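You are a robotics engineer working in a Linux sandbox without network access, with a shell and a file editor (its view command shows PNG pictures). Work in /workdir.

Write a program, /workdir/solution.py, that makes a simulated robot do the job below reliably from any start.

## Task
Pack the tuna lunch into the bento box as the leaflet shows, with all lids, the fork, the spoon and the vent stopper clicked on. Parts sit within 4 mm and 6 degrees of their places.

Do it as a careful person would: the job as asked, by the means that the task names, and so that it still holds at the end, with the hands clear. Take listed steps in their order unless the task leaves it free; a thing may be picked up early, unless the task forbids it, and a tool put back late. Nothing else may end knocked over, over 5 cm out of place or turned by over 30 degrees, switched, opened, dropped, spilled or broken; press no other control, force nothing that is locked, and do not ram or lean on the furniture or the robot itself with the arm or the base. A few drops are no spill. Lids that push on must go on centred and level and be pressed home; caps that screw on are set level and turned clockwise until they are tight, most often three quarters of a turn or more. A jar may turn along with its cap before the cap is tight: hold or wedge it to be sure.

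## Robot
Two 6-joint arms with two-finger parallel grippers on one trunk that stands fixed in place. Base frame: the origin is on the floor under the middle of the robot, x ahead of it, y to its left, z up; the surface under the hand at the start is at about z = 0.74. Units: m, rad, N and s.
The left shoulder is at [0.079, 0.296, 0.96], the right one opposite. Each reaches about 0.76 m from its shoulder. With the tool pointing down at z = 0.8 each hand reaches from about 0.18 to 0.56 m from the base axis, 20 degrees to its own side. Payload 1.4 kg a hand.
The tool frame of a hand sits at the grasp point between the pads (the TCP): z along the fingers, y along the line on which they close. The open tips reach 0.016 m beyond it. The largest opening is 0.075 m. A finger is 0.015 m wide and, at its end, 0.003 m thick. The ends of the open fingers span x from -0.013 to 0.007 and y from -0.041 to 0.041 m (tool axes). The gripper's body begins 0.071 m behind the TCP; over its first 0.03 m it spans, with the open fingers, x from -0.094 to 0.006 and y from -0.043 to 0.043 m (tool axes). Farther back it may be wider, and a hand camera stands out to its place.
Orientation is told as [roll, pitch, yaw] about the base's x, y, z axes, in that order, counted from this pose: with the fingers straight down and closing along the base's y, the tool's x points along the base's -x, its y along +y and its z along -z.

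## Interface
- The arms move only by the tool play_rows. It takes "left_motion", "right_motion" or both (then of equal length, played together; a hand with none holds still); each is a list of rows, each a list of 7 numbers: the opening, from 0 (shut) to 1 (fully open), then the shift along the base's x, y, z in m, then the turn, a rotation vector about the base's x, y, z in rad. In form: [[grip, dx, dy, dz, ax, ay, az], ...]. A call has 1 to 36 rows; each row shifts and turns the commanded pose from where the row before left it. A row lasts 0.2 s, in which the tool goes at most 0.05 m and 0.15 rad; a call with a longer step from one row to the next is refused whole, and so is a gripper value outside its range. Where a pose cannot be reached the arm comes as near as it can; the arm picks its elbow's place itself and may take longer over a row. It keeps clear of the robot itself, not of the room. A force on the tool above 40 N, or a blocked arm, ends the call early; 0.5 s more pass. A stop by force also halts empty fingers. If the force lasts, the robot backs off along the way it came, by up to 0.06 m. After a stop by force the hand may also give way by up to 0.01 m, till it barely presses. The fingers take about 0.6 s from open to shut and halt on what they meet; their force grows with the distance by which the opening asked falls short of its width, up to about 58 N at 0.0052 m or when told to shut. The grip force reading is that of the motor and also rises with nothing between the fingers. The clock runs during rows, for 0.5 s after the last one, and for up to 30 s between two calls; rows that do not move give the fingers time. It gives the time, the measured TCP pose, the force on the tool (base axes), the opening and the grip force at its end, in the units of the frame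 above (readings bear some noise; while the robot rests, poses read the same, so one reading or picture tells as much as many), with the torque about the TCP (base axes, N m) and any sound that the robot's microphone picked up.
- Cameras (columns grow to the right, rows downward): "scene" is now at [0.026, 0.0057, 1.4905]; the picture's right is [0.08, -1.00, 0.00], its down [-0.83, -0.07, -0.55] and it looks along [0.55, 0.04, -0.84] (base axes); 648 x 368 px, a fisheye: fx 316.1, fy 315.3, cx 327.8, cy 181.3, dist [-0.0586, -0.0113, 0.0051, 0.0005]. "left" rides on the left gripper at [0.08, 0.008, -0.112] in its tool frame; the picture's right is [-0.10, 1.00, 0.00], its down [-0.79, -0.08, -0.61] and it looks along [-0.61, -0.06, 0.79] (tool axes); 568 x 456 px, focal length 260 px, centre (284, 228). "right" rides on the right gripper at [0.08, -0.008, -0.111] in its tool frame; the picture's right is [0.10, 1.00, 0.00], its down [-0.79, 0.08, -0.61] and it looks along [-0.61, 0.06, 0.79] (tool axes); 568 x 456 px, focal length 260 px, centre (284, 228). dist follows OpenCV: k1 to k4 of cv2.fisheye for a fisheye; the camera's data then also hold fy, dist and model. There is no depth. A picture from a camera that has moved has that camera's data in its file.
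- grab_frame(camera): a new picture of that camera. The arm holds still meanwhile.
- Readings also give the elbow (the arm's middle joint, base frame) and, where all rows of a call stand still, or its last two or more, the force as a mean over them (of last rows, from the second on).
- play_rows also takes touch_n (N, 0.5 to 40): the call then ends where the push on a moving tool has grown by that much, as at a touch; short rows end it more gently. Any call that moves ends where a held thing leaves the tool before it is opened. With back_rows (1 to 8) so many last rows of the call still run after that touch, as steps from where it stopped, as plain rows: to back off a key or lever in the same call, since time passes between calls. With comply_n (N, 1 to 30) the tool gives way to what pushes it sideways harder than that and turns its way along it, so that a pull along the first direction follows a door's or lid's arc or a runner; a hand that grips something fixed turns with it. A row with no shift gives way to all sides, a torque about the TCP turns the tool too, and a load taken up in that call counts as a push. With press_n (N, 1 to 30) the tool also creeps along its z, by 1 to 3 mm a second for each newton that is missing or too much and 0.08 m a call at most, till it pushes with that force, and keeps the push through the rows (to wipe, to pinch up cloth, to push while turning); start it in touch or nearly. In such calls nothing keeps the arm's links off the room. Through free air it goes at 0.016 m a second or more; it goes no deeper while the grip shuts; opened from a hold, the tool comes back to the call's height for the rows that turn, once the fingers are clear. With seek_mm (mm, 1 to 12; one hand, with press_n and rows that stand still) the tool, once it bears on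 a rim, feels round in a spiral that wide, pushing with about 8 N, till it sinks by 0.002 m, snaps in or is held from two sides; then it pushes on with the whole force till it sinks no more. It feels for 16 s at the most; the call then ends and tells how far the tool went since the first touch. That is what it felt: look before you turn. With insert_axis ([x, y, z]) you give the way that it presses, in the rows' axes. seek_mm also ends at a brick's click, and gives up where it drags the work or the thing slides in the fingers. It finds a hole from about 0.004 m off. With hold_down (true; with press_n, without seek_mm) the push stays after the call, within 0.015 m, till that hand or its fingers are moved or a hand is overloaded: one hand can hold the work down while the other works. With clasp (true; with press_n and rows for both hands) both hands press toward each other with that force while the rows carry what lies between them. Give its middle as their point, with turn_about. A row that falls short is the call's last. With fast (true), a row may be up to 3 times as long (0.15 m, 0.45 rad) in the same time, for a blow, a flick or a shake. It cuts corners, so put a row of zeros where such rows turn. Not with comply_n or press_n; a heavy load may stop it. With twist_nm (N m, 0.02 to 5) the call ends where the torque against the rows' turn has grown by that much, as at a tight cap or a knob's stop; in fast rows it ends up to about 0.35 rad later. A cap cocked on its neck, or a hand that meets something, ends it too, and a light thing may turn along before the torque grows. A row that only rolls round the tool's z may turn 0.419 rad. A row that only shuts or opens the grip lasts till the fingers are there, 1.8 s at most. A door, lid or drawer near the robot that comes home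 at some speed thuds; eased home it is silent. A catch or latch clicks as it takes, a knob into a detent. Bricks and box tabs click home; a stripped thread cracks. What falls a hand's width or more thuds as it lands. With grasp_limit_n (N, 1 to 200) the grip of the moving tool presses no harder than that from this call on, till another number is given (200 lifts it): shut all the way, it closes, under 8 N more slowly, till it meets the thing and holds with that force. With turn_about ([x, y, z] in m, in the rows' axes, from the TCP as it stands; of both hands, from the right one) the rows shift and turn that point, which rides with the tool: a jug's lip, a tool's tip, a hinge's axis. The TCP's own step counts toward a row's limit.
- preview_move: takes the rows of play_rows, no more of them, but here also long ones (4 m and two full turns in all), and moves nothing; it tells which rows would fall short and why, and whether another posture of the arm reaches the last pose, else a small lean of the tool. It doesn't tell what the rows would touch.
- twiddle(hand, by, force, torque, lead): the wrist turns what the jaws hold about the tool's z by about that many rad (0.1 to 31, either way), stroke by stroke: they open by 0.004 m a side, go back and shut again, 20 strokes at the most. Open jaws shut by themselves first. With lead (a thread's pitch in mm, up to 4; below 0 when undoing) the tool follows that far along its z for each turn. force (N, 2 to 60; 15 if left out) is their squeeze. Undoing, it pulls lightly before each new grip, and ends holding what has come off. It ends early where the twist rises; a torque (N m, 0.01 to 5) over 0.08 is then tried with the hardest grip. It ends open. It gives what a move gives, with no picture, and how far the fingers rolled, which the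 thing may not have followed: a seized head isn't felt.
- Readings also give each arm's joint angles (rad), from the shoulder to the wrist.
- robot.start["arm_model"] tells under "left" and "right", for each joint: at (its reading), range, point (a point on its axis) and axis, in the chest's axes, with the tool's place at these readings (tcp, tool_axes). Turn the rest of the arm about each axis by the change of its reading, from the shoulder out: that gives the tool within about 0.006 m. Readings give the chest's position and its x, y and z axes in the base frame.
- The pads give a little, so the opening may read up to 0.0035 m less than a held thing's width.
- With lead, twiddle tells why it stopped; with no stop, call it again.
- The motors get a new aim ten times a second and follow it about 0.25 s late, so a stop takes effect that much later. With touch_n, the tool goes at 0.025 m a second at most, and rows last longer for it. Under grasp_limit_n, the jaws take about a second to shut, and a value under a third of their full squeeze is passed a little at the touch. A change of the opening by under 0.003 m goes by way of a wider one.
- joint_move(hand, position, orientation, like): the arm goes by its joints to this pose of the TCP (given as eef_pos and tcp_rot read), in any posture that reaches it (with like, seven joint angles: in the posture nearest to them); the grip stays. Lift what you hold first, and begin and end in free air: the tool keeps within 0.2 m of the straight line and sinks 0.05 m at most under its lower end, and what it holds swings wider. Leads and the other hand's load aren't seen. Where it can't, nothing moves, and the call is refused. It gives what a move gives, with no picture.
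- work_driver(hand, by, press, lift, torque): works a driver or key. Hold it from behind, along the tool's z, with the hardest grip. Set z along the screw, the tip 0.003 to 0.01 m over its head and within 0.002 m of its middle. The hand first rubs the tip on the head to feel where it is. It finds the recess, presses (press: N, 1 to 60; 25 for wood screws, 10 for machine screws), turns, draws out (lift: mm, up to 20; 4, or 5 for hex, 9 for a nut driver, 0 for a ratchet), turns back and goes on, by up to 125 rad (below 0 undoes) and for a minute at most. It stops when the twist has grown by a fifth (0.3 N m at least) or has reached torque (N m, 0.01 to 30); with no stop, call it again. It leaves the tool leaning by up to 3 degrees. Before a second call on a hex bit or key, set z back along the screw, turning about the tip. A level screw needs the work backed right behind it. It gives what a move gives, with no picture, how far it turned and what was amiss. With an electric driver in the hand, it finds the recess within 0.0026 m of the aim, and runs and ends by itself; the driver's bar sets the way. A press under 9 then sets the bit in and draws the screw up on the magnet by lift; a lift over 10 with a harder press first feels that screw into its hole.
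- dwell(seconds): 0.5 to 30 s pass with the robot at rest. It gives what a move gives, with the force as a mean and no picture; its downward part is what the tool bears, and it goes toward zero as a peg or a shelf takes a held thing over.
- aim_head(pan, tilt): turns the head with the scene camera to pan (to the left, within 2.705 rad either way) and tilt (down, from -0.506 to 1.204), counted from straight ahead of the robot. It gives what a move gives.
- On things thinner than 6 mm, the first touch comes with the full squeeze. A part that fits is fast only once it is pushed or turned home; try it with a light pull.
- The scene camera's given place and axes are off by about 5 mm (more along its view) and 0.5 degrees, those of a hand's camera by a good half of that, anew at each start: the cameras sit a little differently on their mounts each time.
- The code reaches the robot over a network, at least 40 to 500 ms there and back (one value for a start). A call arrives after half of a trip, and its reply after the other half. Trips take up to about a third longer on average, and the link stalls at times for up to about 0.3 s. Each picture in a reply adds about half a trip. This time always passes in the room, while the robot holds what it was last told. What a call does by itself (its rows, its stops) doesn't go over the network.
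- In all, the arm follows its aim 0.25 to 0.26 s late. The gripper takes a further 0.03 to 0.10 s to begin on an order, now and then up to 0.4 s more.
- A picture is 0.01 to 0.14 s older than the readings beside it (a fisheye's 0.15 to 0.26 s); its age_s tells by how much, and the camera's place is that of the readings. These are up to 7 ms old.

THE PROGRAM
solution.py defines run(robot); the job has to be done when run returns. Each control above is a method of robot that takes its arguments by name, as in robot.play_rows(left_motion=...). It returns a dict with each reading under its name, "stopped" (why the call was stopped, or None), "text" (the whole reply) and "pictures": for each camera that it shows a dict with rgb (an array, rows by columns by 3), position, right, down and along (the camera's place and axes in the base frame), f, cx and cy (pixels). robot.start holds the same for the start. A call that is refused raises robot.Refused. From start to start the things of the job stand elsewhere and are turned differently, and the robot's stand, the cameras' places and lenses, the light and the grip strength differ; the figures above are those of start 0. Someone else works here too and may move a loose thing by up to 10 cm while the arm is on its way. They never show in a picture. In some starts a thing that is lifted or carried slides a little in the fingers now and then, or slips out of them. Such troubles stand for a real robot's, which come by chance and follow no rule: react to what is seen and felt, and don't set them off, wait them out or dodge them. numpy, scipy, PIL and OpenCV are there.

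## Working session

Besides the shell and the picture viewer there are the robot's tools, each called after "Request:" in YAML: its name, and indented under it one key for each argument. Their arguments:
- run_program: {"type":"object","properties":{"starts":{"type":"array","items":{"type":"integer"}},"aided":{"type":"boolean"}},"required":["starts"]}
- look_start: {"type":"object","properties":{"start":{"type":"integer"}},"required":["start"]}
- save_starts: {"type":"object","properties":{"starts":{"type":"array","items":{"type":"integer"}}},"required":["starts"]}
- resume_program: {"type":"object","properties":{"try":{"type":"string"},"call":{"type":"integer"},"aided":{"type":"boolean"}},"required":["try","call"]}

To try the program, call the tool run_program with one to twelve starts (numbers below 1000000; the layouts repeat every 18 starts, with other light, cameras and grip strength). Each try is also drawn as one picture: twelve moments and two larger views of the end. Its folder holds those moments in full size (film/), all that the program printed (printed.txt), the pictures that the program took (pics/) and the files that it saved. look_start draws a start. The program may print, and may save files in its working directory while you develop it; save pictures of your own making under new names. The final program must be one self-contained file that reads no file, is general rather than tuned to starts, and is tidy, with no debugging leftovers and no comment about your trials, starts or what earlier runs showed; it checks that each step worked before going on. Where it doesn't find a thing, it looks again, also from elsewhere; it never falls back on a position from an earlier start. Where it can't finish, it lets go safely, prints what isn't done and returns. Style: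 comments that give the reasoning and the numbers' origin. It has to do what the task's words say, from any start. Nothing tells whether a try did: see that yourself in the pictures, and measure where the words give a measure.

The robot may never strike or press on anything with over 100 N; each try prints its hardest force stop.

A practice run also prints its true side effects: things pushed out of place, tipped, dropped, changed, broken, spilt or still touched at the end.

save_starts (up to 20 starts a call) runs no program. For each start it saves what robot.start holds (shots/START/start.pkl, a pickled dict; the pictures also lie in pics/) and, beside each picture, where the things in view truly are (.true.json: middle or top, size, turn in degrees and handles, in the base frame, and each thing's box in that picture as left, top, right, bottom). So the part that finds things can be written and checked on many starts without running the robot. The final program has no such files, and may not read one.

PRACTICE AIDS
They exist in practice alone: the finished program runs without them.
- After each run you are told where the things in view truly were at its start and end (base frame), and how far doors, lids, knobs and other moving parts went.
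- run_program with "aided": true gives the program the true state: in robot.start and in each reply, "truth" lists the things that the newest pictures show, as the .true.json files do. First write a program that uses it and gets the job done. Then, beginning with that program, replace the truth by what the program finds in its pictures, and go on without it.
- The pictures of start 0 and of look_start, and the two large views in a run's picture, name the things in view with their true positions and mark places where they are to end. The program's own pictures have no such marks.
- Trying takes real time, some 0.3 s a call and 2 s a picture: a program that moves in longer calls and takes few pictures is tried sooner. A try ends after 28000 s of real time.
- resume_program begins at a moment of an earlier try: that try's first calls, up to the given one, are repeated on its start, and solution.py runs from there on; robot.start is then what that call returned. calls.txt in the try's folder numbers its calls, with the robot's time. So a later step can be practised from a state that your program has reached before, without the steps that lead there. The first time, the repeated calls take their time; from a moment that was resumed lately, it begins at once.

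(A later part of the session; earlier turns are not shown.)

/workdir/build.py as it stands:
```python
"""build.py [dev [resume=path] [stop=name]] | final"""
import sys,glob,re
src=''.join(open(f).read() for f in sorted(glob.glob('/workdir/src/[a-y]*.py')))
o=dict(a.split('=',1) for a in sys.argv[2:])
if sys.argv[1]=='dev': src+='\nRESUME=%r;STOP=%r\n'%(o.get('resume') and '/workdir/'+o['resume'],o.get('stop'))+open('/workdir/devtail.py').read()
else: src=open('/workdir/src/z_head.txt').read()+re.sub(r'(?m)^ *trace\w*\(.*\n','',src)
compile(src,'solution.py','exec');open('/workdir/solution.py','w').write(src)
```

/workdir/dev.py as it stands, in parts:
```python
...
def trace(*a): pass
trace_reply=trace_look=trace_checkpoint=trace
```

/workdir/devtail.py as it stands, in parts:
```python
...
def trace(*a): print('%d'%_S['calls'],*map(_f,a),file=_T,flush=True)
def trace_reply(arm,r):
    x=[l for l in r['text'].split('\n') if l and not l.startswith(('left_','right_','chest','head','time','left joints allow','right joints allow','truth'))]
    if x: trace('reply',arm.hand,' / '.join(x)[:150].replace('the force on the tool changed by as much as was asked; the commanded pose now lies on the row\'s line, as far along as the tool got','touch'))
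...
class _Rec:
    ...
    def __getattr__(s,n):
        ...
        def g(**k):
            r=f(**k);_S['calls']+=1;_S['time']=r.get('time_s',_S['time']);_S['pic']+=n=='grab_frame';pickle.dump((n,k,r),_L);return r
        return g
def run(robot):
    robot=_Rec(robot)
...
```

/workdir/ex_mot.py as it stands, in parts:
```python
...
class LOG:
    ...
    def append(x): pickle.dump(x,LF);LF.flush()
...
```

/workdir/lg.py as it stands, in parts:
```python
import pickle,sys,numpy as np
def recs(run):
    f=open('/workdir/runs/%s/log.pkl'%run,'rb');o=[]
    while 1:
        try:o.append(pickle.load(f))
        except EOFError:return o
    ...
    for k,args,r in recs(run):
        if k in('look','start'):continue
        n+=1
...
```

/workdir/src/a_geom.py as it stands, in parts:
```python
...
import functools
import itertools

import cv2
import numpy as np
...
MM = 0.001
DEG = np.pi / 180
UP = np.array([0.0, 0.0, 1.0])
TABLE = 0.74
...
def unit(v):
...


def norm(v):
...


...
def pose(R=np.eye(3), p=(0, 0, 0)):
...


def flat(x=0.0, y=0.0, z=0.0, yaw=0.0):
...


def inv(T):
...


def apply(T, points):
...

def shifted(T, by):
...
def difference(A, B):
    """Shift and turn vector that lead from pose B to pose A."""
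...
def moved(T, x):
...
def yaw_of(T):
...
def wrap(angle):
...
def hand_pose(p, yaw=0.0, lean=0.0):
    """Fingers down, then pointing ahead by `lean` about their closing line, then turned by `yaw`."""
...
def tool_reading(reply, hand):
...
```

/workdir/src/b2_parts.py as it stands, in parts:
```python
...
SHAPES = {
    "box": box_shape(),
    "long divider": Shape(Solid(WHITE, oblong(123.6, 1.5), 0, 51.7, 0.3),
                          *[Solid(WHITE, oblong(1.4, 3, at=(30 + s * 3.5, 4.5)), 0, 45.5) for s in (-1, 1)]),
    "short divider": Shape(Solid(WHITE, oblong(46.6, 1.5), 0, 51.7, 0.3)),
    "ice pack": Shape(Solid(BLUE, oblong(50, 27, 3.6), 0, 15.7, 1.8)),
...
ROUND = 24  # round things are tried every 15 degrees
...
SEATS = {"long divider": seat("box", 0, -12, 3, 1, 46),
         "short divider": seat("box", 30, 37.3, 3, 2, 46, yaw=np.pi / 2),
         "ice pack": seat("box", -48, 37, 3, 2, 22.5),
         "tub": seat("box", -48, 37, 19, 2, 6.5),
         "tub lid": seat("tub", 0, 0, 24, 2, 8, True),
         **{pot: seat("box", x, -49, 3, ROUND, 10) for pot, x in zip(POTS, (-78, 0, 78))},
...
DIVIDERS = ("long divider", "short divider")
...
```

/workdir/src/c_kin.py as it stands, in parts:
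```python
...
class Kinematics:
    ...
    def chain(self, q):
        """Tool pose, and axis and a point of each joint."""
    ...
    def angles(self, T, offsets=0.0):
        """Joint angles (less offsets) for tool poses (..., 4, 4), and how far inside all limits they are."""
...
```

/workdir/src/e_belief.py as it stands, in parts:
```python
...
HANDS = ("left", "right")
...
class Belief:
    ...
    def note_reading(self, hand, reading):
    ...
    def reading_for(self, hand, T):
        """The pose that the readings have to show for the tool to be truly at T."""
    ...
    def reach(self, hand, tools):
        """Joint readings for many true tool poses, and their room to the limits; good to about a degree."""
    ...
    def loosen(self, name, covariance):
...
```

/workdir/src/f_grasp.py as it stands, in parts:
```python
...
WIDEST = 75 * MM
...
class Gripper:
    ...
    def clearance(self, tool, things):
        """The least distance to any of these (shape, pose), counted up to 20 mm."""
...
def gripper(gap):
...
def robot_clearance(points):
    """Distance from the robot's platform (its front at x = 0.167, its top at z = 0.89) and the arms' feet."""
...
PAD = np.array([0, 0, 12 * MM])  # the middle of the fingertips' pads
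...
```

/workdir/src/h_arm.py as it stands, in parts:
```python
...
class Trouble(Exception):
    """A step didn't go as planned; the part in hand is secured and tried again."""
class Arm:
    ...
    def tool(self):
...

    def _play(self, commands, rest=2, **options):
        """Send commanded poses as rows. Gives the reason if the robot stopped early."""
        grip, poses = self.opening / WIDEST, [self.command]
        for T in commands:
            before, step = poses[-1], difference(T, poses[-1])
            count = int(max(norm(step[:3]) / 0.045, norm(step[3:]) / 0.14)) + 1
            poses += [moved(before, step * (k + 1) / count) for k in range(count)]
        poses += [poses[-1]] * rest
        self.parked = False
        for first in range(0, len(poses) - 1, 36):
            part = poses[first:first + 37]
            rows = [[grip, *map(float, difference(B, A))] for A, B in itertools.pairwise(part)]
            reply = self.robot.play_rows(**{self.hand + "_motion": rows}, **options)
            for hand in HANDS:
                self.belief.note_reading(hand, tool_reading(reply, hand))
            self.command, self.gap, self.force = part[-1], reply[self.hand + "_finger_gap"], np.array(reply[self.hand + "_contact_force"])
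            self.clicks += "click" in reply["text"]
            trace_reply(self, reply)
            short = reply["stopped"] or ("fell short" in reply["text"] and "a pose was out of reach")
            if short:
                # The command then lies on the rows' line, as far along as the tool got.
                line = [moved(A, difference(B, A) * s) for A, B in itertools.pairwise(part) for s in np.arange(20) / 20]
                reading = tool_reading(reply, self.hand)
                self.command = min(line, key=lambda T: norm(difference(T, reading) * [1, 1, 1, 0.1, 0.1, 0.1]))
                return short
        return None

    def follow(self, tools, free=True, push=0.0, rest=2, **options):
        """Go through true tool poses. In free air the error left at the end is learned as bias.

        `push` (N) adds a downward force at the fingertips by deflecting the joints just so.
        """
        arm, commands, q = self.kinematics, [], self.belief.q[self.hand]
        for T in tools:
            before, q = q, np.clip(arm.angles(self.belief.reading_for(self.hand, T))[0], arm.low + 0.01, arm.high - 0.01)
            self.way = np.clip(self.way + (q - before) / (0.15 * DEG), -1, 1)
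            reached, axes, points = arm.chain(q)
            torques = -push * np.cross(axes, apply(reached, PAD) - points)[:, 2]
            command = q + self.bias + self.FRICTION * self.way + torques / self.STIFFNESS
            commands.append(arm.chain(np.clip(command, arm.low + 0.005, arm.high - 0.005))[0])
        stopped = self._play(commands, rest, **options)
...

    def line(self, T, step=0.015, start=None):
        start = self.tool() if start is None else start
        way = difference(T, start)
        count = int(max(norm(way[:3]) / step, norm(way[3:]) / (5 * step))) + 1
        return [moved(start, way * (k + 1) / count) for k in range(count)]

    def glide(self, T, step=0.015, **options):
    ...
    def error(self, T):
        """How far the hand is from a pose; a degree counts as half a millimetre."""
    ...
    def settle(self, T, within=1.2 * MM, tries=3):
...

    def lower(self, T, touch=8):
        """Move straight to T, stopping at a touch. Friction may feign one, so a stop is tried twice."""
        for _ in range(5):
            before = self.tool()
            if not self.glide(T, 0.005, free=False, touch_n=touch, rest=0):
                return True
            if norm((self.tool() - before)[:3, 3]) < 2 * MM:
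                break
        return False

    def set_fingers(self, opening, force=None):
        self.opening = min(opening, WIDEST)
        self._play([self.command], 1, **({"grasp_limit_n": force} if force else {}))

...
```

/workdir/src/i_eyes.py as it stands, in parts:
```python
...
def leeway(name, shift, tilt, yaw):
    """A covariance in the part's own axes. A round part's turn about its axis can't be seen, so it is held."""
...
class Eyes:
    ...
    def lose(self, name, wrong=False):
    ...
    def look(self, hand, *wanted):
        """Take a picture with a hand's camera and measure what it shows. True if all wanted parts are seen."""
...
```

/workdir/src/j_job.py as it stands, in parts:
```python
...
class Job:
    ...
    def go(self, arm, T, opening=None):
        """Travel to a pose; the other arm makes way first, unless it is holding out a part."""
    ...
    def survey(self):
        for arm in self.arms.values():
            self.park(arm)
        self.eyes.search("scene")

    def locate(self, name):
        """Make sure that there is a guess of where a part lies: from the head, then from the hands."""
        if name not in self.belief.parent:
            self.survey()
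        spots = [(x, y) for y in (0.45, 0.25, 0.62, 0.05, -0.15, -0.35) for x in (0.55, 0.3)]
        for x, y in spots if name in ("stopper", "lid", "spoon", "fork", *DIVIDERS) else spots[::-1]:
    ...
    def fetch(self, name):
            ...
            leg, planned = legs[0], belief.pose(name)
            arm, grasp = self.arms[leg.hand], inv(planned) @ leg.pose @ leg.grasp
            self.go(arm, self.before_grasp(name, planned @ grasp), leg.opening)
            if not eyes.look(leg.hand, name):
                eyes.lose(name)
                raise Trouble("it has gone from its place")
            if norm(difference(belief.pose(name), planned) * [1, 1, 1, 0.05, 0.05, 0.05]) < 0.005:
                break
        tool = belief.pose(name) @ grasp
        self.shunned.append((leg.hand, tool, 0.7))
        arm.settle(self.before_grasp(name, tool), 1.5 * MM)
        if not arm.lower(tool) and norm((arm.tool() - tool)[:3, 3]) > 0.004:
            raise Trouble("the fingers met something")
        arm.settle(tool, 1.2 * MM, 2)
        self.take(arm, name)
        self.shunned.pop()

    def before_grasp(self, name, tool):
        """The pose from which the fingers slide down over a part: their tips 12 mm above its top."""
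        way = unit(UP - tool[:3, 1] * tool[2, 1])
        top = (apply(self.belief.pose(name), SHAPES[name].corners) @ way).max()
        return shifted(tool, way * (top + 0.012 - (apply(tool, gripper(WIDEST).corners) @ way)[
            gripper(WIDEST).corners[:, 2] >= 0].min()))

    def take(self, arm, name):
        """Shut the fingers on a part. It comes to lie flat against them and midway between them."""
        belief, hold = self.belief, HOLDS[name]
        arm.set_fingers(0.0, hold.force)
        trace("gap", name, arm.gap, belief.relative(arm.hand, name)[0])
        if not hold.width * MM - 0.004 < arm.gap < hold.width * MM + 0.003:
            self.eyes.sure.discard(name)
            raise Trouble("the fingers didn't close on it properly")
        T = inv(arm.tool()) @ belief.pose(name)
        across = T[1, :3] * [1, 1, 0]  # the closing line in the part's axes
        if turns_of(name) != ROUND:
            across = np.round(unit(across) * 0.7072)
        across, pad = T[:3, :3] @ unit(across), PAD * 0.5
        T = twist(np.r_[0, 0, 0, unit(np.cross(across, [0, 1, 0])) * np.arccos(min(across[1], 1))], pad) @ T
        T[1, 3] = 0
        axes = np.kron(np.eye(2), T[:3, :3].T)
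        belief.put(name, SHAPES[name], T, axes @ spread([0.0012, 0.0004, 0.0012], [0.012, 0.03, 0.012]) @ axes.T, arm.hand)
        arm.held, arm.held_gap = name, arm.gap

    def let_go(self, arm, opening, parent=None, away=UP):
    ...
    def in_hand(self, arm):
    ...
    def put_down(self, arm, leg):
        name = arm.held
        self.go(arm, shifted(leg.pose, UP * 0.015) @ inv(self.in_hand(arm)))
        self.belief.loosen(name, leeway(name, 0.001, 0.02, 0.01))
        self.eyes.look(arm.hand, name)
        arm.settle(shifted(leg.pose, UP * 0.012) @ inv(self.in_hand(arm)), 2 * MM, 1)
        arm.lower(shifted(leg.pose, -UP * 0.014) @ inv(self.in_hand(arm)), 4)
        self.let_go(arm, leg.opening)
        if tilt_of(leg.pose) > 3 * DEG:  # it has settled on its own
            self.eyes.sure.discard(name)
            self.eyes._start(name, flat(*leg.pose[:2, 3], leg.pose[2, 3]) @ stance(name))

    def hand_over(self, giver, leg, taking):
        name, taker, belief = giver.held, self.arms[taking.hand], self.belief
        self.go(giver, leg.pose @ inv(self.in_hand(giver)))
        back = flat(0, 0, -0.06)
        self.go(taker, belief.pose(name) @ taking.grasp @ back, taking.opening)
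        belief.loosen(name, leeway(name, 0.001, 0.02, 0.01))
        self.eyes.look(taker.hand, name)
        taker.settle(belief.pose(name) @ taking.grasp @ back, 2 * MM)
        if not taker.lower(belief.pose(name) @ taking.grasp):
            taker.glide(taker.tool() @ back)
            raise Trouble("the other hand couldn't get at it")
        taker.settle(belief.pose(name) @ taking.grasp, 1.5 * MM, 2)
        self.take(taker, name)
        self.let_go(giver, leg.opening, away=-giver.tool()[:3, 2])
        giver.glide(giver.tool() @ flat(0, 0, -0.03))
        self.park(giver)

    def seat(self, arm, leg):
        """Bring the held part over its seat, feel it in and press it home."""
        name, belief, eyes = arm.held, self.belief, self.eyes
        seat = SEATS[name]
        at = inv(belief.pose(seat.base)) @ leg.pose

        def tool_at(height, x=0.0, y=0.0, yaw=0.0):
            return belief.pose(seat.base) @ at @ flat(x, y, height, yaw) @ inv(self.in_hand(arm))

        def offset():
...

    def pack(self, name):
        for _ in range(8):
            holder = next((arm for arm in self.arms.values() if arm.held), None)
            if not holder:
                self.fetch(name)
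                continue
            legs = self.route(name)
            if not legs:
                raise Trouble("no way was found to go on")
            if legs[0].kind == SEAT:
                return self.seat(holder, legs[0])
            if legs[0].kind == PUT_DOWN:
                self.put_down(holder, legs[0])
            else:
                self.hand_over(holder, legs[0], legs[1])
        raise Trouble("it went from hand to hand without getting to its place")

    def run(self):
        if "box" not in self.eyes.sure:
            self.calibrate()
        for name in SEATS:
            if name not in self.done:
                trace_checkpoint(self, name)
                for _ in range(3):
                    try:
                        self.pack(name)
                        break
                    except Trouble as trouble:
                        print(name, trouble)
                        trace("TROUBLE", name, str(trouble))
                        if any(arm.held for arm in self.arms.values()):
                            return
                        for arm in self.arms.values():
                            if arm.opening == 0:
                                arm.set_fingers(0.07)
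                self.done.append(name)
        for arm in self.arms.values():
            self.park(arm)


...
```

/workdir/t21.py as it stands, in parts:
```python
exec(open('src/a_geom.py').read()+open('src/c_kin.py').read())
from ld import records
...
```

```bash
cd /workdir; python - <<'E'
import re
s=open('src/h_arm.py').read()
a=s.index("    def _play(");b=s.index("    def line(")
s=s[:a]+'''    def _play(self, commands, rest=2, **options):
        """Send commanded poses as rows, with some still rows at the end. Gives the reason of a stop."""
        self.parked, commands = False, [*commands, *commands[-1:] * rest]
        while commands:
            rows = []
            while commands and len(rows) < 36:
                step = difference(commands[0], self.command)
                count = int(max(norm(step[:3]) / 0.045, norm(step[3:]) / 0.14)) + 1
                rows.append([self.opening / WIDEST, *map(float, step / count)])
                self.command = commands.pop(0) if count == 1 else moved(self.command, step / count)
            reply = self.robot.play_rows(**{self.hand + "_motion": rows}, **options)
            for hand in HANDS:
                self.belief.note_reading(hand, tool_reading(reply, hand))
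            self.gap, self.force = reply[self.hand + "_finger_gap"], np.array(reply[self.hand + "_contact_force"])
            self.clicks += len(re.findall(r"heard:.*(snap|click)", reply["text"]))
            trace_reply(self, reply)
            if reply["stopped"] or "out of reach" in reply["text"]:
                # The robot has put its command where the arm got to.
                self.command = self.kinematics.chain(self.belief.q[self.hand] + self.bias)[0]
            if reply["stopped"]:
                return reply["stopped"]
        return None

    def yielding(self, q, push):
        """How far the joints give under a downward push (N) of the fingertips."""
        reached, axes, points = self.kinematics.chain(q)
        return -push * np.cross(axes, apply(reached, PAD) - points)[:, 2] / self.STIFFNESS

    def follow(self, tools, free=True, push=0.0, rest=2):
        """Go through true tool poses. In free air the error left at the end is learned as bias.

        A command straight below the hand would also shove sideways, as the joints yield unequally.
        So a push is made by leading each joint on by just as much as it yields.
        """
        arm, commands, q = self.kinematics, [], self.belief.q[self.hand]
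        for T in tools:
            before, q = q, np.clip(arm.angles(self.belief.reading_for(self.hand, T))[0], arm.low + 0.01, arm.high - 0.01)
            self.way = np.clip(self.way + (q - before) / (0.15 * DEG), -1, 1)
            command = q + self.bias + self.FRICTION * self.way + self.yielding(q, push)
            commands.append(arm.chain(np.clip(command, arm.low + 0.005, arm.high - 0.005))[0])
        stopped = self._play(commands, rest)
        trace_move(self, q, free, push)
        if free and not stopped:
            self.bias = np.clip(self.bias + 0.8 * (q - self.belief.q[self.hand]), -0.1, 0.1)
        if self.held and self.gap < self.held_gap - min(0.004, 0.6 * self.held_gap):
            raise Trouble("it slipped out of the fingers")
        return stopped

'''+s[b:]
a=s.index("    def lower(");b=s.index("    def set_fingers(")
s=s[:a]+'''    def creep(self, T, distances, way=UP):
        """Near T in short steps. Going one way only, the joints keep the same friction, so it is learned."""
        for distance in distances:
            self.glide(shifted(T, way * distance), 0.004, rest=1)

    def feel(self, T, way=UP):
        """Go on to T where something may be in the way; gives how far the hand stays short of it."""
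        self.glide(T, 0.004, free=False, rest=1)
        return (self.tool() - T)[:3, 3] @ way

'''+s[b:]
open('src/h_arm.py','w').write(s)
s=open('src/a_geom.py').read().replace("import itertools\n","import itertools\nimport re\n");open('src/a_geom.py','w').write(s)

s=open('src/j_job.py').read()
a=s.index("        tool = belief.pose(name) @ grasp\n");b=s.index("    def take(")
s=s[:a]+'''        tool = belief.pose(name) @ grasp
        self.shunned.append((leg.hand, tool, 0.7))
        way, depth = self.way_in(name, tool)
        arm.creep(tool, depth + np.array([0.009, 0.004]), way)
        # Only 7 mm at first: fingers that land on the part then press it with a few newtons at most.
        for left in sorted({max(depth - 0.007, 0), 0}, reverse=True):
            if arm.feel(shifted(tool, way * left), way) > 0.0045:
                arm.glide(shifted(tool, way * (depth + 0.015)))
                raise Trouble("the fingers met something")
        trace("at grasp", difference(arm.tool(), tool) * [1e3, 1e3, 1e3, 57, 57, 57])
        self.take(arm, name)
        self.shunned.pop()

    def way_in(self, name, tool):
        """The direction along which the fingers slide over a part, and how far they go beyond its top."""
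        way, corners = unit(UP - tool[:3, 1] * tool[2, 1]), gripper(WIDEST).corners
        top = (apply(self.belief.pose(name), SHAPES[name].corners) @ way).max()
        return way, top - (apply(tool, corners[corners[:, 2] >= 0]) @ way).min()

    def before_grasp(self, name, tool):
        way, depth = self.way_in(name, tool)
        return shifted(tool, way * (depth + 0.015))

'''+s[b:]
s=s.replace('''        arm.settle(shifted(leg.pose, UP * 0.012) @ inv(self.in_hand(arm)), 2 * MM, 1)
        arm.lower(shifted(leg.pose, -UP * 0.014) @ inv(self.in_hand(arm)), 4)
''','''        tool = leg.pose @ inv(self.in_hand(arm))
        arm.creep(tool, (0.012,))
        for lower in np.arange(0.003, 0.02, 0.005):  # the map may have taken the table for a board
            if arm.feel(shifted(tool, -UP * lower)) > 0.002:
                break
''')
s=s.replace('''        taker.settle(belief.pose(name) @ taking.grasp @ back, 2 * MM)
        if not taker.lower(belief.pose(name) @ taking.grasp):
            taker.glide(taker.tool() @ back)
            raise Trouble("the other hand couldn't get at it")
        taker.settle(belief.pose(name) @ taking.grasp, 1.5 * MM, 2)
''','''        tool = belief.pose(name) @ taking.grasp
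        taker.creep(tool, (0.05, 0.04, 0.01, 0.0), -tool[:3, 2])
        if taker.error(tool) > 0.005:
            taker.glide(tool @ back)
            raise Trouble("the other hand couldn't get at it")
''')
a=s.index("    def seat(");b=s.index("    def pack(")
s=s[:a]+'''    def offset(self, name):
        """Shift and turn of a part from its seat, in the seat's axes."""
        seat = SEATS[name]
        T = inv(self.belief.pose(seat.base) @ seat.pose) @ self.belief.pose(name)
        step = 2 * np.pi / seat.turns
        yaw = yaw_of(T) if seat.turns == ROUND else step * np.round(yaw_of(T) / step)
        return difference(T @ flat(yaw=-yaw), np.eye(4))

    def seat(self, arm, leg):
        """Bring the held part over its seat, feel it in past each of its guides, and let go."""
        name, belief, eyes = arm.held, self.belief, self.eyes
        seat = SEATS[name]
        at = inv(belief.pose(seat.base)) @ leg.pose

        def tool_at(height=0.0, x=0.0, y=0.0):
            return belief.pose(seat.base) @ at @ flat(x, y, height) @ inv(self.in_hand(arm))

        def aim():
            belief.loosen(name, leeway(name, 0.0007, 0.015, 0.005))
            belief.loosen("box", leeway("box", [0.0007, 0.0007, 0], 0, 0.003))
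            seen = eyes.look(arm.hand, seat.base, name)
            trace("aimed", seen, self.offset(name) * SHOW)

        rim = max(TABLE + SHAPES["box"].high[2] - leg.pose[2, 3], seat.entry)
        self.go(arm, tool_at(rim + 0.02))
        aim()
        for entry in (rim, seat.entry) if name in DIVIDERS else (seat.entry,):
            for attempt in range(7):
                if entry == seat.entry or name in DIVIDERS and entry == rim:
                    if self.offset(name)[2] > entry + 0.02:
                        arm.creep(tool_at(entry), (0.012,))
                        aim()
                angle = 2.4 * attempt
                aside = 0.0007 * np.sqrt(attempt) * np.array([np.cos(angle), np.sin(angle)])
                for above in (0.009, 0.0055, 0.002):
                    if self.offset(name)[2] > entry + above + 0.001:
                        arm.creep(tool_at(entry, *aside), (above,))
                        trace("creep", self.offset(name) * SHOW)
                arm.feel(tool_at(max(entry - 0.005, -0.002), *aside))
                trace("probe", entry * 1000, self.offset(name) * SHOW, arm.force)
                if self.offset(name)[2] < entry - 0.0025 or seat.clicks:
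                    break
                arm.glide(tool_at(entry + 0.012))
                aim()
            else:
                raise Trouble("it won't go in")
        while not seat.clicks and self.offset(name)[2] > leg.short + 0.001:
            goal = max(self.offset(name)[2] - 0.015, leg.short - 0.002)
            short = arm.feel(tool_at(goal))
            trace("down", goal * 1000, self.offset(name) * SHOW, arm.force)
            if short > 0.005 or goal < leg.short:
                break
        clicks = arm.clicks
        if seat.clicks and MODE:
            self.push_home(arm, tool_at(max(self.offset(name)[2] - 0.002, 0)), name)
        self.let_go(arm, leg.opening, seat.base)
        belief.loosen("box", leeway("box", [0.001, 0.001, 0], 0, 0.005))
        belief.loosen(name, leeway(name, [0.001, 0.001, 0.002 + leg.short], 0.02, 0.01))
        eyes.look(arm.hand, seat.base, name)
        trace("seated", name, self.offset(name) * SHOW)
        trace_truth(name)
        if seat.clicks and arm.clicks == clicks:
            self.press(name)

    def push_home(self, arm, tool, name):
        """Push ever harder until a click is heard, and take the push off again."""
        clicks = arm.clicks
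        for push in range(4, 37, 4):
            stopped = arm.follow([tool], free=False, push=push, rest=2)
            trace("pushed", push, arm.clicks - clicks, difference(arm.tool(), tool) * SHOW, arm.force)
            if stopped or arm.clicks > clicks:
                break
        arm.follow([arm.tool()], free=False)
        trace("unloaded", difference(arm.tool(), tool) * SHOW, arm.force)

    def press(self, name):
        """Press a part home with the tips of the shut fingers, using the arm and posture that yield least."""
        belief, closed = self.belief, gripper(0.0)
        top = np.array([-0.021 * (name in ("spoon", "fork")), 0, SHAPES[name].high[2]])
        things = [(SHAPES[n], belief.pose(n)) for n in belief.parent if n != name]
        tools = np.array([hand_pose((0, 0, 0), yaw * DEG, lean * DEG) for yaw in range(0, 360, 15) for lean in range(-10, 51, 10)])
        tools[:, :3, 3] = [-(closed.corners @ T[:3, :3].T)[np.argsort(closed.corners @ T[2, :3])[:4]].mean(0) for T in tools]
        options = []
        for hand, arm in self.arms.items():
            placed = np.array([shifted(T, apply(belief.pose(name), top)) for T in tools])
            for T, relative, q, room in zip(placed, tools, *belief.reach(hand, placed)):
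                if room > 0.08 and robot_clearance(apply(T, closed.hull)).min() > 0.01:
                    give = norm(difference(arm.kinematics.chain(q + arm.yielding(q, 25))[0], T)[:3])
                    options.append((give * 10 + np.exp(-room / 0.1) + 0.3 * abs(q[5]), hand, relative, T))
        for cost, hand, relative, T in sorted(options, key=lambda o: o[0]):
            if closed.clearance(shifted(T, -UP * 0.005), things) > 0.003:
                break
        else:
            raise Trouble("no hand can press it")
        arm = self.arms[hand]
        trace("press", name, hand, cost, T)
        self.go(arm, shifted(T, UP * 0.03), 0.03)
        self.eyes.look(hand, name)
        arm.set_fingers(0.0)
        T = shifted(relative, apply(belief.pose(name), top))
        arm.creep(T, (0.012, 0.007, 0.003))
        arm.feel(shifted(T, -UP * 0.002))
        self.push_home(arm, shifted(T, -UP * 0.002), name)
        arm.glide(shifted(T, UP * 0.02), 0.01)
        arm.opening = 0.05
        arm.glide(shifted(T, UP * 0.04), 0.01)
        belief.loosen("box", leeway("box", [0.001, 0.001, 0], 0, 0.005))
        belief.loosen(name, leeway(name, [0.001, 0.001, 0.004], 0.02, 0.01))
        self.eyes.look(hand, SEATS[name].base, name)
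        trace("pressed", name, self.offset(name) * SHOW)
        trace_truth(name)

'''+s[b:]
s=s.replace('''                        if any(arm.held for arm in self.arms.values()):
                            return
''','''                        for arm in self.arms.values():
                            if arm.held and arm.gap < arm.held_gap - min(0.004, 0.6 * arm.held_gap):
                                arm.held = None
                                self.eyes.lose(name)
                                self.eyes.look(arm.hand)
                                trace_truth(name)
                        if any(arm.held for arm in self.arms.values()):
                            return
''')
open('src/j_job.py','w').write(s)

s=open('devtail.py').read()
s=s.replace("def trace_reply(arm,r):",'''SHOW=np.array([1e3,1e3,1e3,57.3,57.3,57.3]);MODE=int(os.getcwd().split('start')[-1])%2 if 'start' in os.getcwd() else 0
_NAME={'bento box':'box','tuna salad tub':'tub','salad tub lid':'tub lid','cracker pack':'crackers','bento lid':'lid','lunch fork':'fork','lunch spoon':'spoon','vent stopper':'stopper'}
def trace_truth(name):
    t=_S['truth']
    if name in t and 'box' in t:
        b=t['box'];T=inv(flat(*b['centre'][:2],TABLE,b['yaw']*DEG))
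        trace('truth',name,apply(T,t[name]['centre'])*1000,'yaw %.1f'%(wrap((t[name]['yaw']-b['yaw'])*DEG)/DEG),{k:v for k,v in t[name].items() if k not in('name','centre','yaw','size','box','call')},'age',_S['calls']-t[name]['call'],'box',b['centre'],b['yaw'])
def trace_move(arm,q,free,push): pickle.dump(('move',dict(call=_S['calls'],hand=arm.hand,q=q,got=arm.belief.q[arm.hand],cmd=arm.kinematics.angles(arm.command)[0],way=arm.way,free=free,push=push,bias=arm.bias,held=arm.held),{}),_L)
def trace_reply(arm,r):''')
s=s.replace("pickle.dump((n,k,r),_L);return r","pickle.dump((n,k,r),_L)\n            for t in r.get('truth') or []: _S['truth'][_NAME.get(t['name'],t['name'])]=dict(t,call=_S['calls'])\n            return r")
s=s.replace("'truth'))]","'truth','stops so far'))]")
open('devtail.py','w').write(s)
s=open('dev.py').read().replace("trace_reply=trace_look=","SHOW=np.array([1e3,1e3,1e3,57.3,57.3,57.3]);trace_truth=trace_move=trace_reply=trace_look=");open('dev.py','w').write(s)
s=open('lg.py').read().replace("('look','start')","('look','start','move')");open('lg.py','w').write(s)
E
python build.py dev; python - <<'E'
import sys;sys.path.insert(0,'/workdir')
from lg import *
R=[r for r in recs('008_start3') if r[0]=='grab_frame'];print(R[-2][2].get('truth')[:2])
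E
cat looks.py
```

```text
[{'name': 'bento box', 'centre': [0.431, 0.053, 0.771], 'size': [0.256, 0.176, 0.062], 'yaw': -94.0, 'tilt': 0, 'foot_top_z': [0.74, 0.802]}, {'name': 'long divider', 'centre': [0.422, 0.053, 0.77], 'size': [0.247, 0.009, 0.052], 'yaw': -94.0, 'tilt': 0, 'foot_top_z': [0.744, 0.796]}]
"""looks.py run pic... : overlay of believed poses"""
from dev import *
d=glob.glob('runs/'+sys.argv[1]+'*')[0];want=[int(a) for a in sys.argv[2:] if a.isdigit()];ims=[];raw='raw' in sys.argv;sc=2 if 'big' in sys.argv else 1
for n,k,r in records(d):
    if n=='grab_frame': pic=r['pictures'][k['camera']]
    if n=='look' and k['pic'] in want:
        v=View(pic,k['tint']);it=[(SHAPES[m],T) for m,T in k['W'].items() if m in k['wanted']];ot=[(SHAPES[m],T) for m,T in k['W'].items() if m not in k['wanted']]+[(finger_shape(round(k['gap']*1000)),k['tool'])]
        ims.append(label(draw(v,[] if raw else it,ot,sc,(0,0,568,320)),'%d %s'%(k['pic'],k['wanted'])))
show(ims,cols=min(len(ims),3 if sc==1 else 1 if len(ims)<3 else 2))
```

Request:
run_program:
  starts: [3,4,6,11]
  aided: true

```text
start 3: the program ran to its end; ended at 782 s after 426 calls; force stops 0; side effects: lb crackers is still touched; picture: runs/009_start3/film.png
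truly, at the start (base frame, m): bento box middle [0.431, 0.053, 0.771], turned -94.0 degrees; long divider middle [0.4, 0.294, 0.776], turned 2.0 degrees; short divider middle [0.537, 0.442, 0.776], turned -88.0 degrees; ice pack middle [0.641, -0.219, 0.748], turned 23.0 degrees; tuna salad tub middle [0.488, -0.152, 0.766], turned -91.0 degrees; cracker pack middle [0.555, -0.365, 0.772], turned -54.0 degrees; mayonnaise pot middle [0.304, -0.258, 0.77], turned -55.0 degrees; celery pot middle [0.363, -0.439, 0.76], turned -58.0 degrees; onion pot middle [0.464, -0.435, 0.76], turned 3.0 degrees; salad tub lid middle [0.5, -0.264, 0.755], turned -13.0 degrees; mayonnaise pot lid middle [0.251, 0.03, 0.745], turned 53.0 degrees; celery pot lid middle [0.299, -0.349, 0.755], turned -2.0 degrees; onion pot lid middle [0.306, -0.129, 0.755], turned -156.0 degrees; bento lid middle [0.378, 0.473, 0.767], turned -77.0 degrees; lunch fork middle [0.326, 0.243, 0.762], turned 2.0 degrees; lunch spoon middle [0.476, 0.248, 0.762], turned 2.0 degrees
truly, at the end (base frame, m): bento box middle [0.433, 0.069, 0.771], turned -96.0 degrees; long divider middle [0.424, 0.07, 0.77], turned -96.0 degrees; short divider middle [0.434, 0.012, 0.768], turned 84.0 degrees; ice pack middle [0.475, 0.113, 0.752], turned 85.0 degrees; tuna salad tub middle [0.475, 0.113, 0.776], turned -96.0 degrees; cracker pack middle [0.46, -0.015, 0.784], turned -6.0 degrees; mayonnaise pot middle [0.392, 0.152, 0.764], turned -137.0 degrees; celery pot middle [0.362, -0.439, 0.76], turned -58.0 degrees; onion pot middle [0.377, -0.003, 0.764], turned 32.0 degrees; salad tub lid middle [0.475, 0.118, 0.793], turned 84.0 degrees; mayonnaise pot lid middle [0.389, 0.122, 0.767], turned 166.0 degrees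; celery pot lid middle [0.31, -0.348, 0.755], turned 3.0 degrees; onion pot lid middle [0.377, -0.003, 0.782], turned 76.0 degrees; bento lid middle [0.378, 0.473, 0.767], turned -77.0 degrees; lunch fork middle [0.326, 0.243, 0.762], turned 2.0 degrees; lunch spoon middle [0.476, 0.248, 0.762], turned 2.0 degrees
short divider it slipped out of the fingers
short divider it isn't where it seemed to be
short divider it isn't where it seemed to be
celery pot the fingers didn't close on it properly
celery pot the fingers didn't close on it properly
celery pot the fingers didn't close on it properly
celery pot lid the fingers didn't close on it properly
celery pot lid the fingers didn't close on it properly
celery pot lid the fingers didn't close on it properly
crackers the fingers met something
crackers it won't go in

start 4: the program ran to its end; ended at 1033 s after 502 calls; force stops 0; side effects: none; picture: runs/009_start4/film.png
truly, at the start (base frame, m): bento box middle [0.331, 0.085, 0.771], turned -162.0 degrees; long divider middle [0.369, 0.335, 0.776], turned 3.0 degrees; short divider middle [0.503, 0.485, 0.776], turned -87.0 degrees; ice pack middle [0.49, -0.153, 0.758], turned -175.0 degrees; tuna salad tub middle [0.395, -0.19, 0.766], turned -90.0 degrees; cracker pack middle [0.453, -0.434, 0.767], turned 78.0 degrees; celery pot middle [0.289, -0.33, 0.77], turned 61.0 degrees; onion pot middle [0.274, -0.158, 0.77], turned 47.0 degrees; salad tub lid middle [0.395, -0.33, 0.755], turned -90.0 degrees; mayonnaise pot lid middle [0.366, -0.442, 0.745], turned -11.0 degrees; celery pot lid middle [0.269, -0.249, 0.755], turned -136.0 degrees; onion pot lid middle [0.506, -0.296, 0.755], turned 116.0 degrees; bento lid middle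 [0.319, 0.505, 0.767], turned -175.0 degrees; lunch fork middle [0.296, 0.282, 0.762], turned 3.0 degrees; lunch spoon middle [0.446, 0.289, 0.762], turned 3.0 degrees; vent stopper middle [0.585, 0.435, 0.748], turned -173.0 degrees
truly, at the end (base frame, m): bento box middle [0.331, 0.085, 0.771], turned -162.0 degrees; cracker pack middle [0.269, 0.027, 0.766], turned -72.0 degrees; bento lid middle [0.331, 0.087, 0.816], turned -162.0 degrees; lunch fork middle [0.315, 0.14, 0.817], turned -162.0 degrees; lunch spoon middle [0.453, 0.299, 0.762], turned 3.0 degrees; vent stopper middle [0.244, 0.054, 0.819], turned 45.0 degrees; food board middle [0.355, -0.26, 0.745], turned -90.0 degrees; checked napkin middle [0.311, -0.632, 0.755], its own corners [[0.336, -0.599, 0.741], [0.372, -0.725, 0.741], [0.337, -0.589, 0.749], [0.252, -0.537, 0.741]], 31% lying open; lid board middle [0.372, 0.413, 0.751], turned -87.0 degrees
spoon no way was found to take it to its place
spoon no way was found to take it to its place
spoon no way was found to take it to its place
fork no way was found to take it to its place
fork no way was found to take it to its place
stopper it slipped out of the fingers
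stopper the fingers didn't close on it properly

start 6: the program ran to its end; ended at 206 s after 113 calls; force stops 0; side effects: lb ice is still touched; picture: runs/009_start6/film.png
truly, at the start (base frame, m): bento box middle [0.302, 0.051, 0.771], turned -69.0 degrees; long divider middle [0.346, 0.3, 0.776], turned -1.0 degrees; short divider middle [0.488, 0.442, 0.776], turned -91.0 degrees; ice pack middle [0.496, -0.083, 0.754], turned 83.0 degrees; tuna salad tub middle [0.49, -0.196, 0.766], turned -166.0 degrees; cracker pack middle [0.369, -0.144, 0.772], turned 77.0 degrees; mayonnaise pot middle [0.366, -0.285, 0.77], turned -167.0 degrees; celery pot middle [0.542, -0.335, 0.765], turned -179.0 degrees; onion pot middle [0.321, -0.21, 0.77], turned 81.0 degrees; salad tub lid middle [0.419, -0.41, 0.754], turned 37.0 degrees; mayonnaise pot lid middle [0.267, -0.329, 0.755], turned -52.0 degrees; celery pot lid middle [0.283, -0.48, 0.745], turned -67.0 degrees; onion pot lid middle [0.215, -0.183, 0.755], turned -161.0 degrees; bento lid middle [0.276, 0.493, 0.767], turned 101.0 degrees; lunch fork middle [0.27, 0.252, 0.762], turned -1.0 degrees; lunch spoon middle [0.42, 0.25, 0.762], turned -1.0 degrees
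truly, at the end (base frame, m): bento box middle [0.303, 0.05, 0.771], turned -69.0 degrees; long divider middle [0.294, 0.047, 0.77], turned -69.0 degrees; short divider middle [0.347, 0.035, 0.77], turned -160.0 degrees; ice pack middle [0.323, 0.108, 0.786], turned 110.0 degrees; tuna salad tub middle [0.49, -0.196, 0.766], turned -166.0 degrees; cracker pack middle [0.369, -0.144, 0.772], turned 77.0 degrees; mayonnaise pot middle [0.366, -0.285, 0.77], turned -167.0 degrees; celery pot middle [0.542, -0.335, 0.765], turned -179.0 degrees; salad tub lid middle [0.419, -0.41, 0.754], turned 37.0 degrees; mayonnaise pot lid middle [0.267, -0.329, 0.755], turned -52.0 degrees; celery pot lid middle [0.283, -0.48, 0.745], turned -67.0 degrees; onion pot lid middle [0.215, -0.183, 0.755], turned -161.0 degrees; bento lid middle [0.275, 0.493, 0.767], turned 101.0 degrees; lunch fork middle [0.269, 0.252, 0.762], turned -1.0 degrees; lunch spoon middle [0.42, 0.25, 0.762], turned -1.0 degrees; lid board middle [0.346, 0.369, 0.751], turned -91.0 degrees
ice pack it won't go in

start 11: the program ran to its end; ended at 374 s after 172 calls; force stops 0; side effects: lb mayonnaise is still touched; picture: runs/009_start11/film.png
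truly, at the start (base frame, m): bento box middle [0.413, 0.187, 0.771], turned 5.0 degrees; long divider middle [0.393, 0.39, 0.776], turned -3.0 degrees; short divider middle [0.541, 0.527, 0.776], turned -93.0 degrees; ice pack middle [0.543, -0.007, 0.757], turned -107.0 degrees; tuna salad tub middle [0.445, -0.09, 0.766], turned -90.0 degrees; cracker pack middle [0.638, -0.184, 0.762], turned 113.0 degrees; mayonnaise pot middle [0.516, -0.13, 0.77], turned -112.0 degrees; celery pot middle [0.367, -0.187, 0.77], turned 47.0 degrees; onion pot middle [0.243, -0.14, 0.77], turned 78.0 degrees; salad tub lid middle [0.439, -0.277, 0.755], turned 92.0 degrees; mayonnaise pot lid middle [0.244, -0.255, 0.755], turned 57.0 degrees; celery pot lid middle [0.354, -0.37, 0.745], turned 160.0 degrees; onion pot lid middle [0.243, -0.006, 0.751], turned -89.0 degrees; bento lid middle [0.348, 0.566, 0.767], turned 66.0 degrees; lunch fork middle [0.315, 0.345, 0.762], turned -3.0 degrees; lunch spoon middle [0.465, 0.337, 0.762], turned -3.0 degrees
truly, at the end (base frame, m): bento box middle [0.415, 0.189, 0.771], turned 5.0 degrees; long divider middle [0.42, 0.16, 0.768], turned -176.0 degrees; short divider middle [0.435, 0.223, 0.787], turned -93.0 degrees; ice pack middle [0.543, -0.007, 0.757], turned -107.0 degrees; tuna salad tub middle [0.445, -0.09, 0.766], turned -90.0 degrees; cracker pack middle [0.638, -0.184, 0.762], turned 113.0 degrees; mayonnaise pot middle [0.335, 0.128, 0.781], turned 5.0 degrees; onion pot middle [0.243, -0.14, 0.77], turned 78.0 degrees; mayonnaise pot lid middle [0.244, -0.255, 0.755], turned 57.0 degrees; celery pot lid middle [0.354, -0.37, 0.745], turned 160.0 degrees; onion pot lid middle [0.243, -0.006, 0.751], turned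 -89.0 degrees; bento lid middle [0.348, 0.566, 0.767], turned 66.0 degrees; lunch fork middle [0.315, 0.345, 0.762], turned -3.0 degrees; lunch spoon middle [0.465, 0.337, 0.762], turned -3.0 degrees; food board middle [0.405, -0.16, 0.745], turned -90.0 degrees; lid board middle [0.397, 0.459, 0.751], turned -93.0 degrees
short divider the fingers met something
ice pack no way was found to take it to its place
ice pack no way was found to take it to its place
ice pack no way was found to take it to its place
tub no way was found to take it to its place
tub no way was found to take it to its place
tub no way was found to take it to its place
mayonnaise pot it won't go in
```

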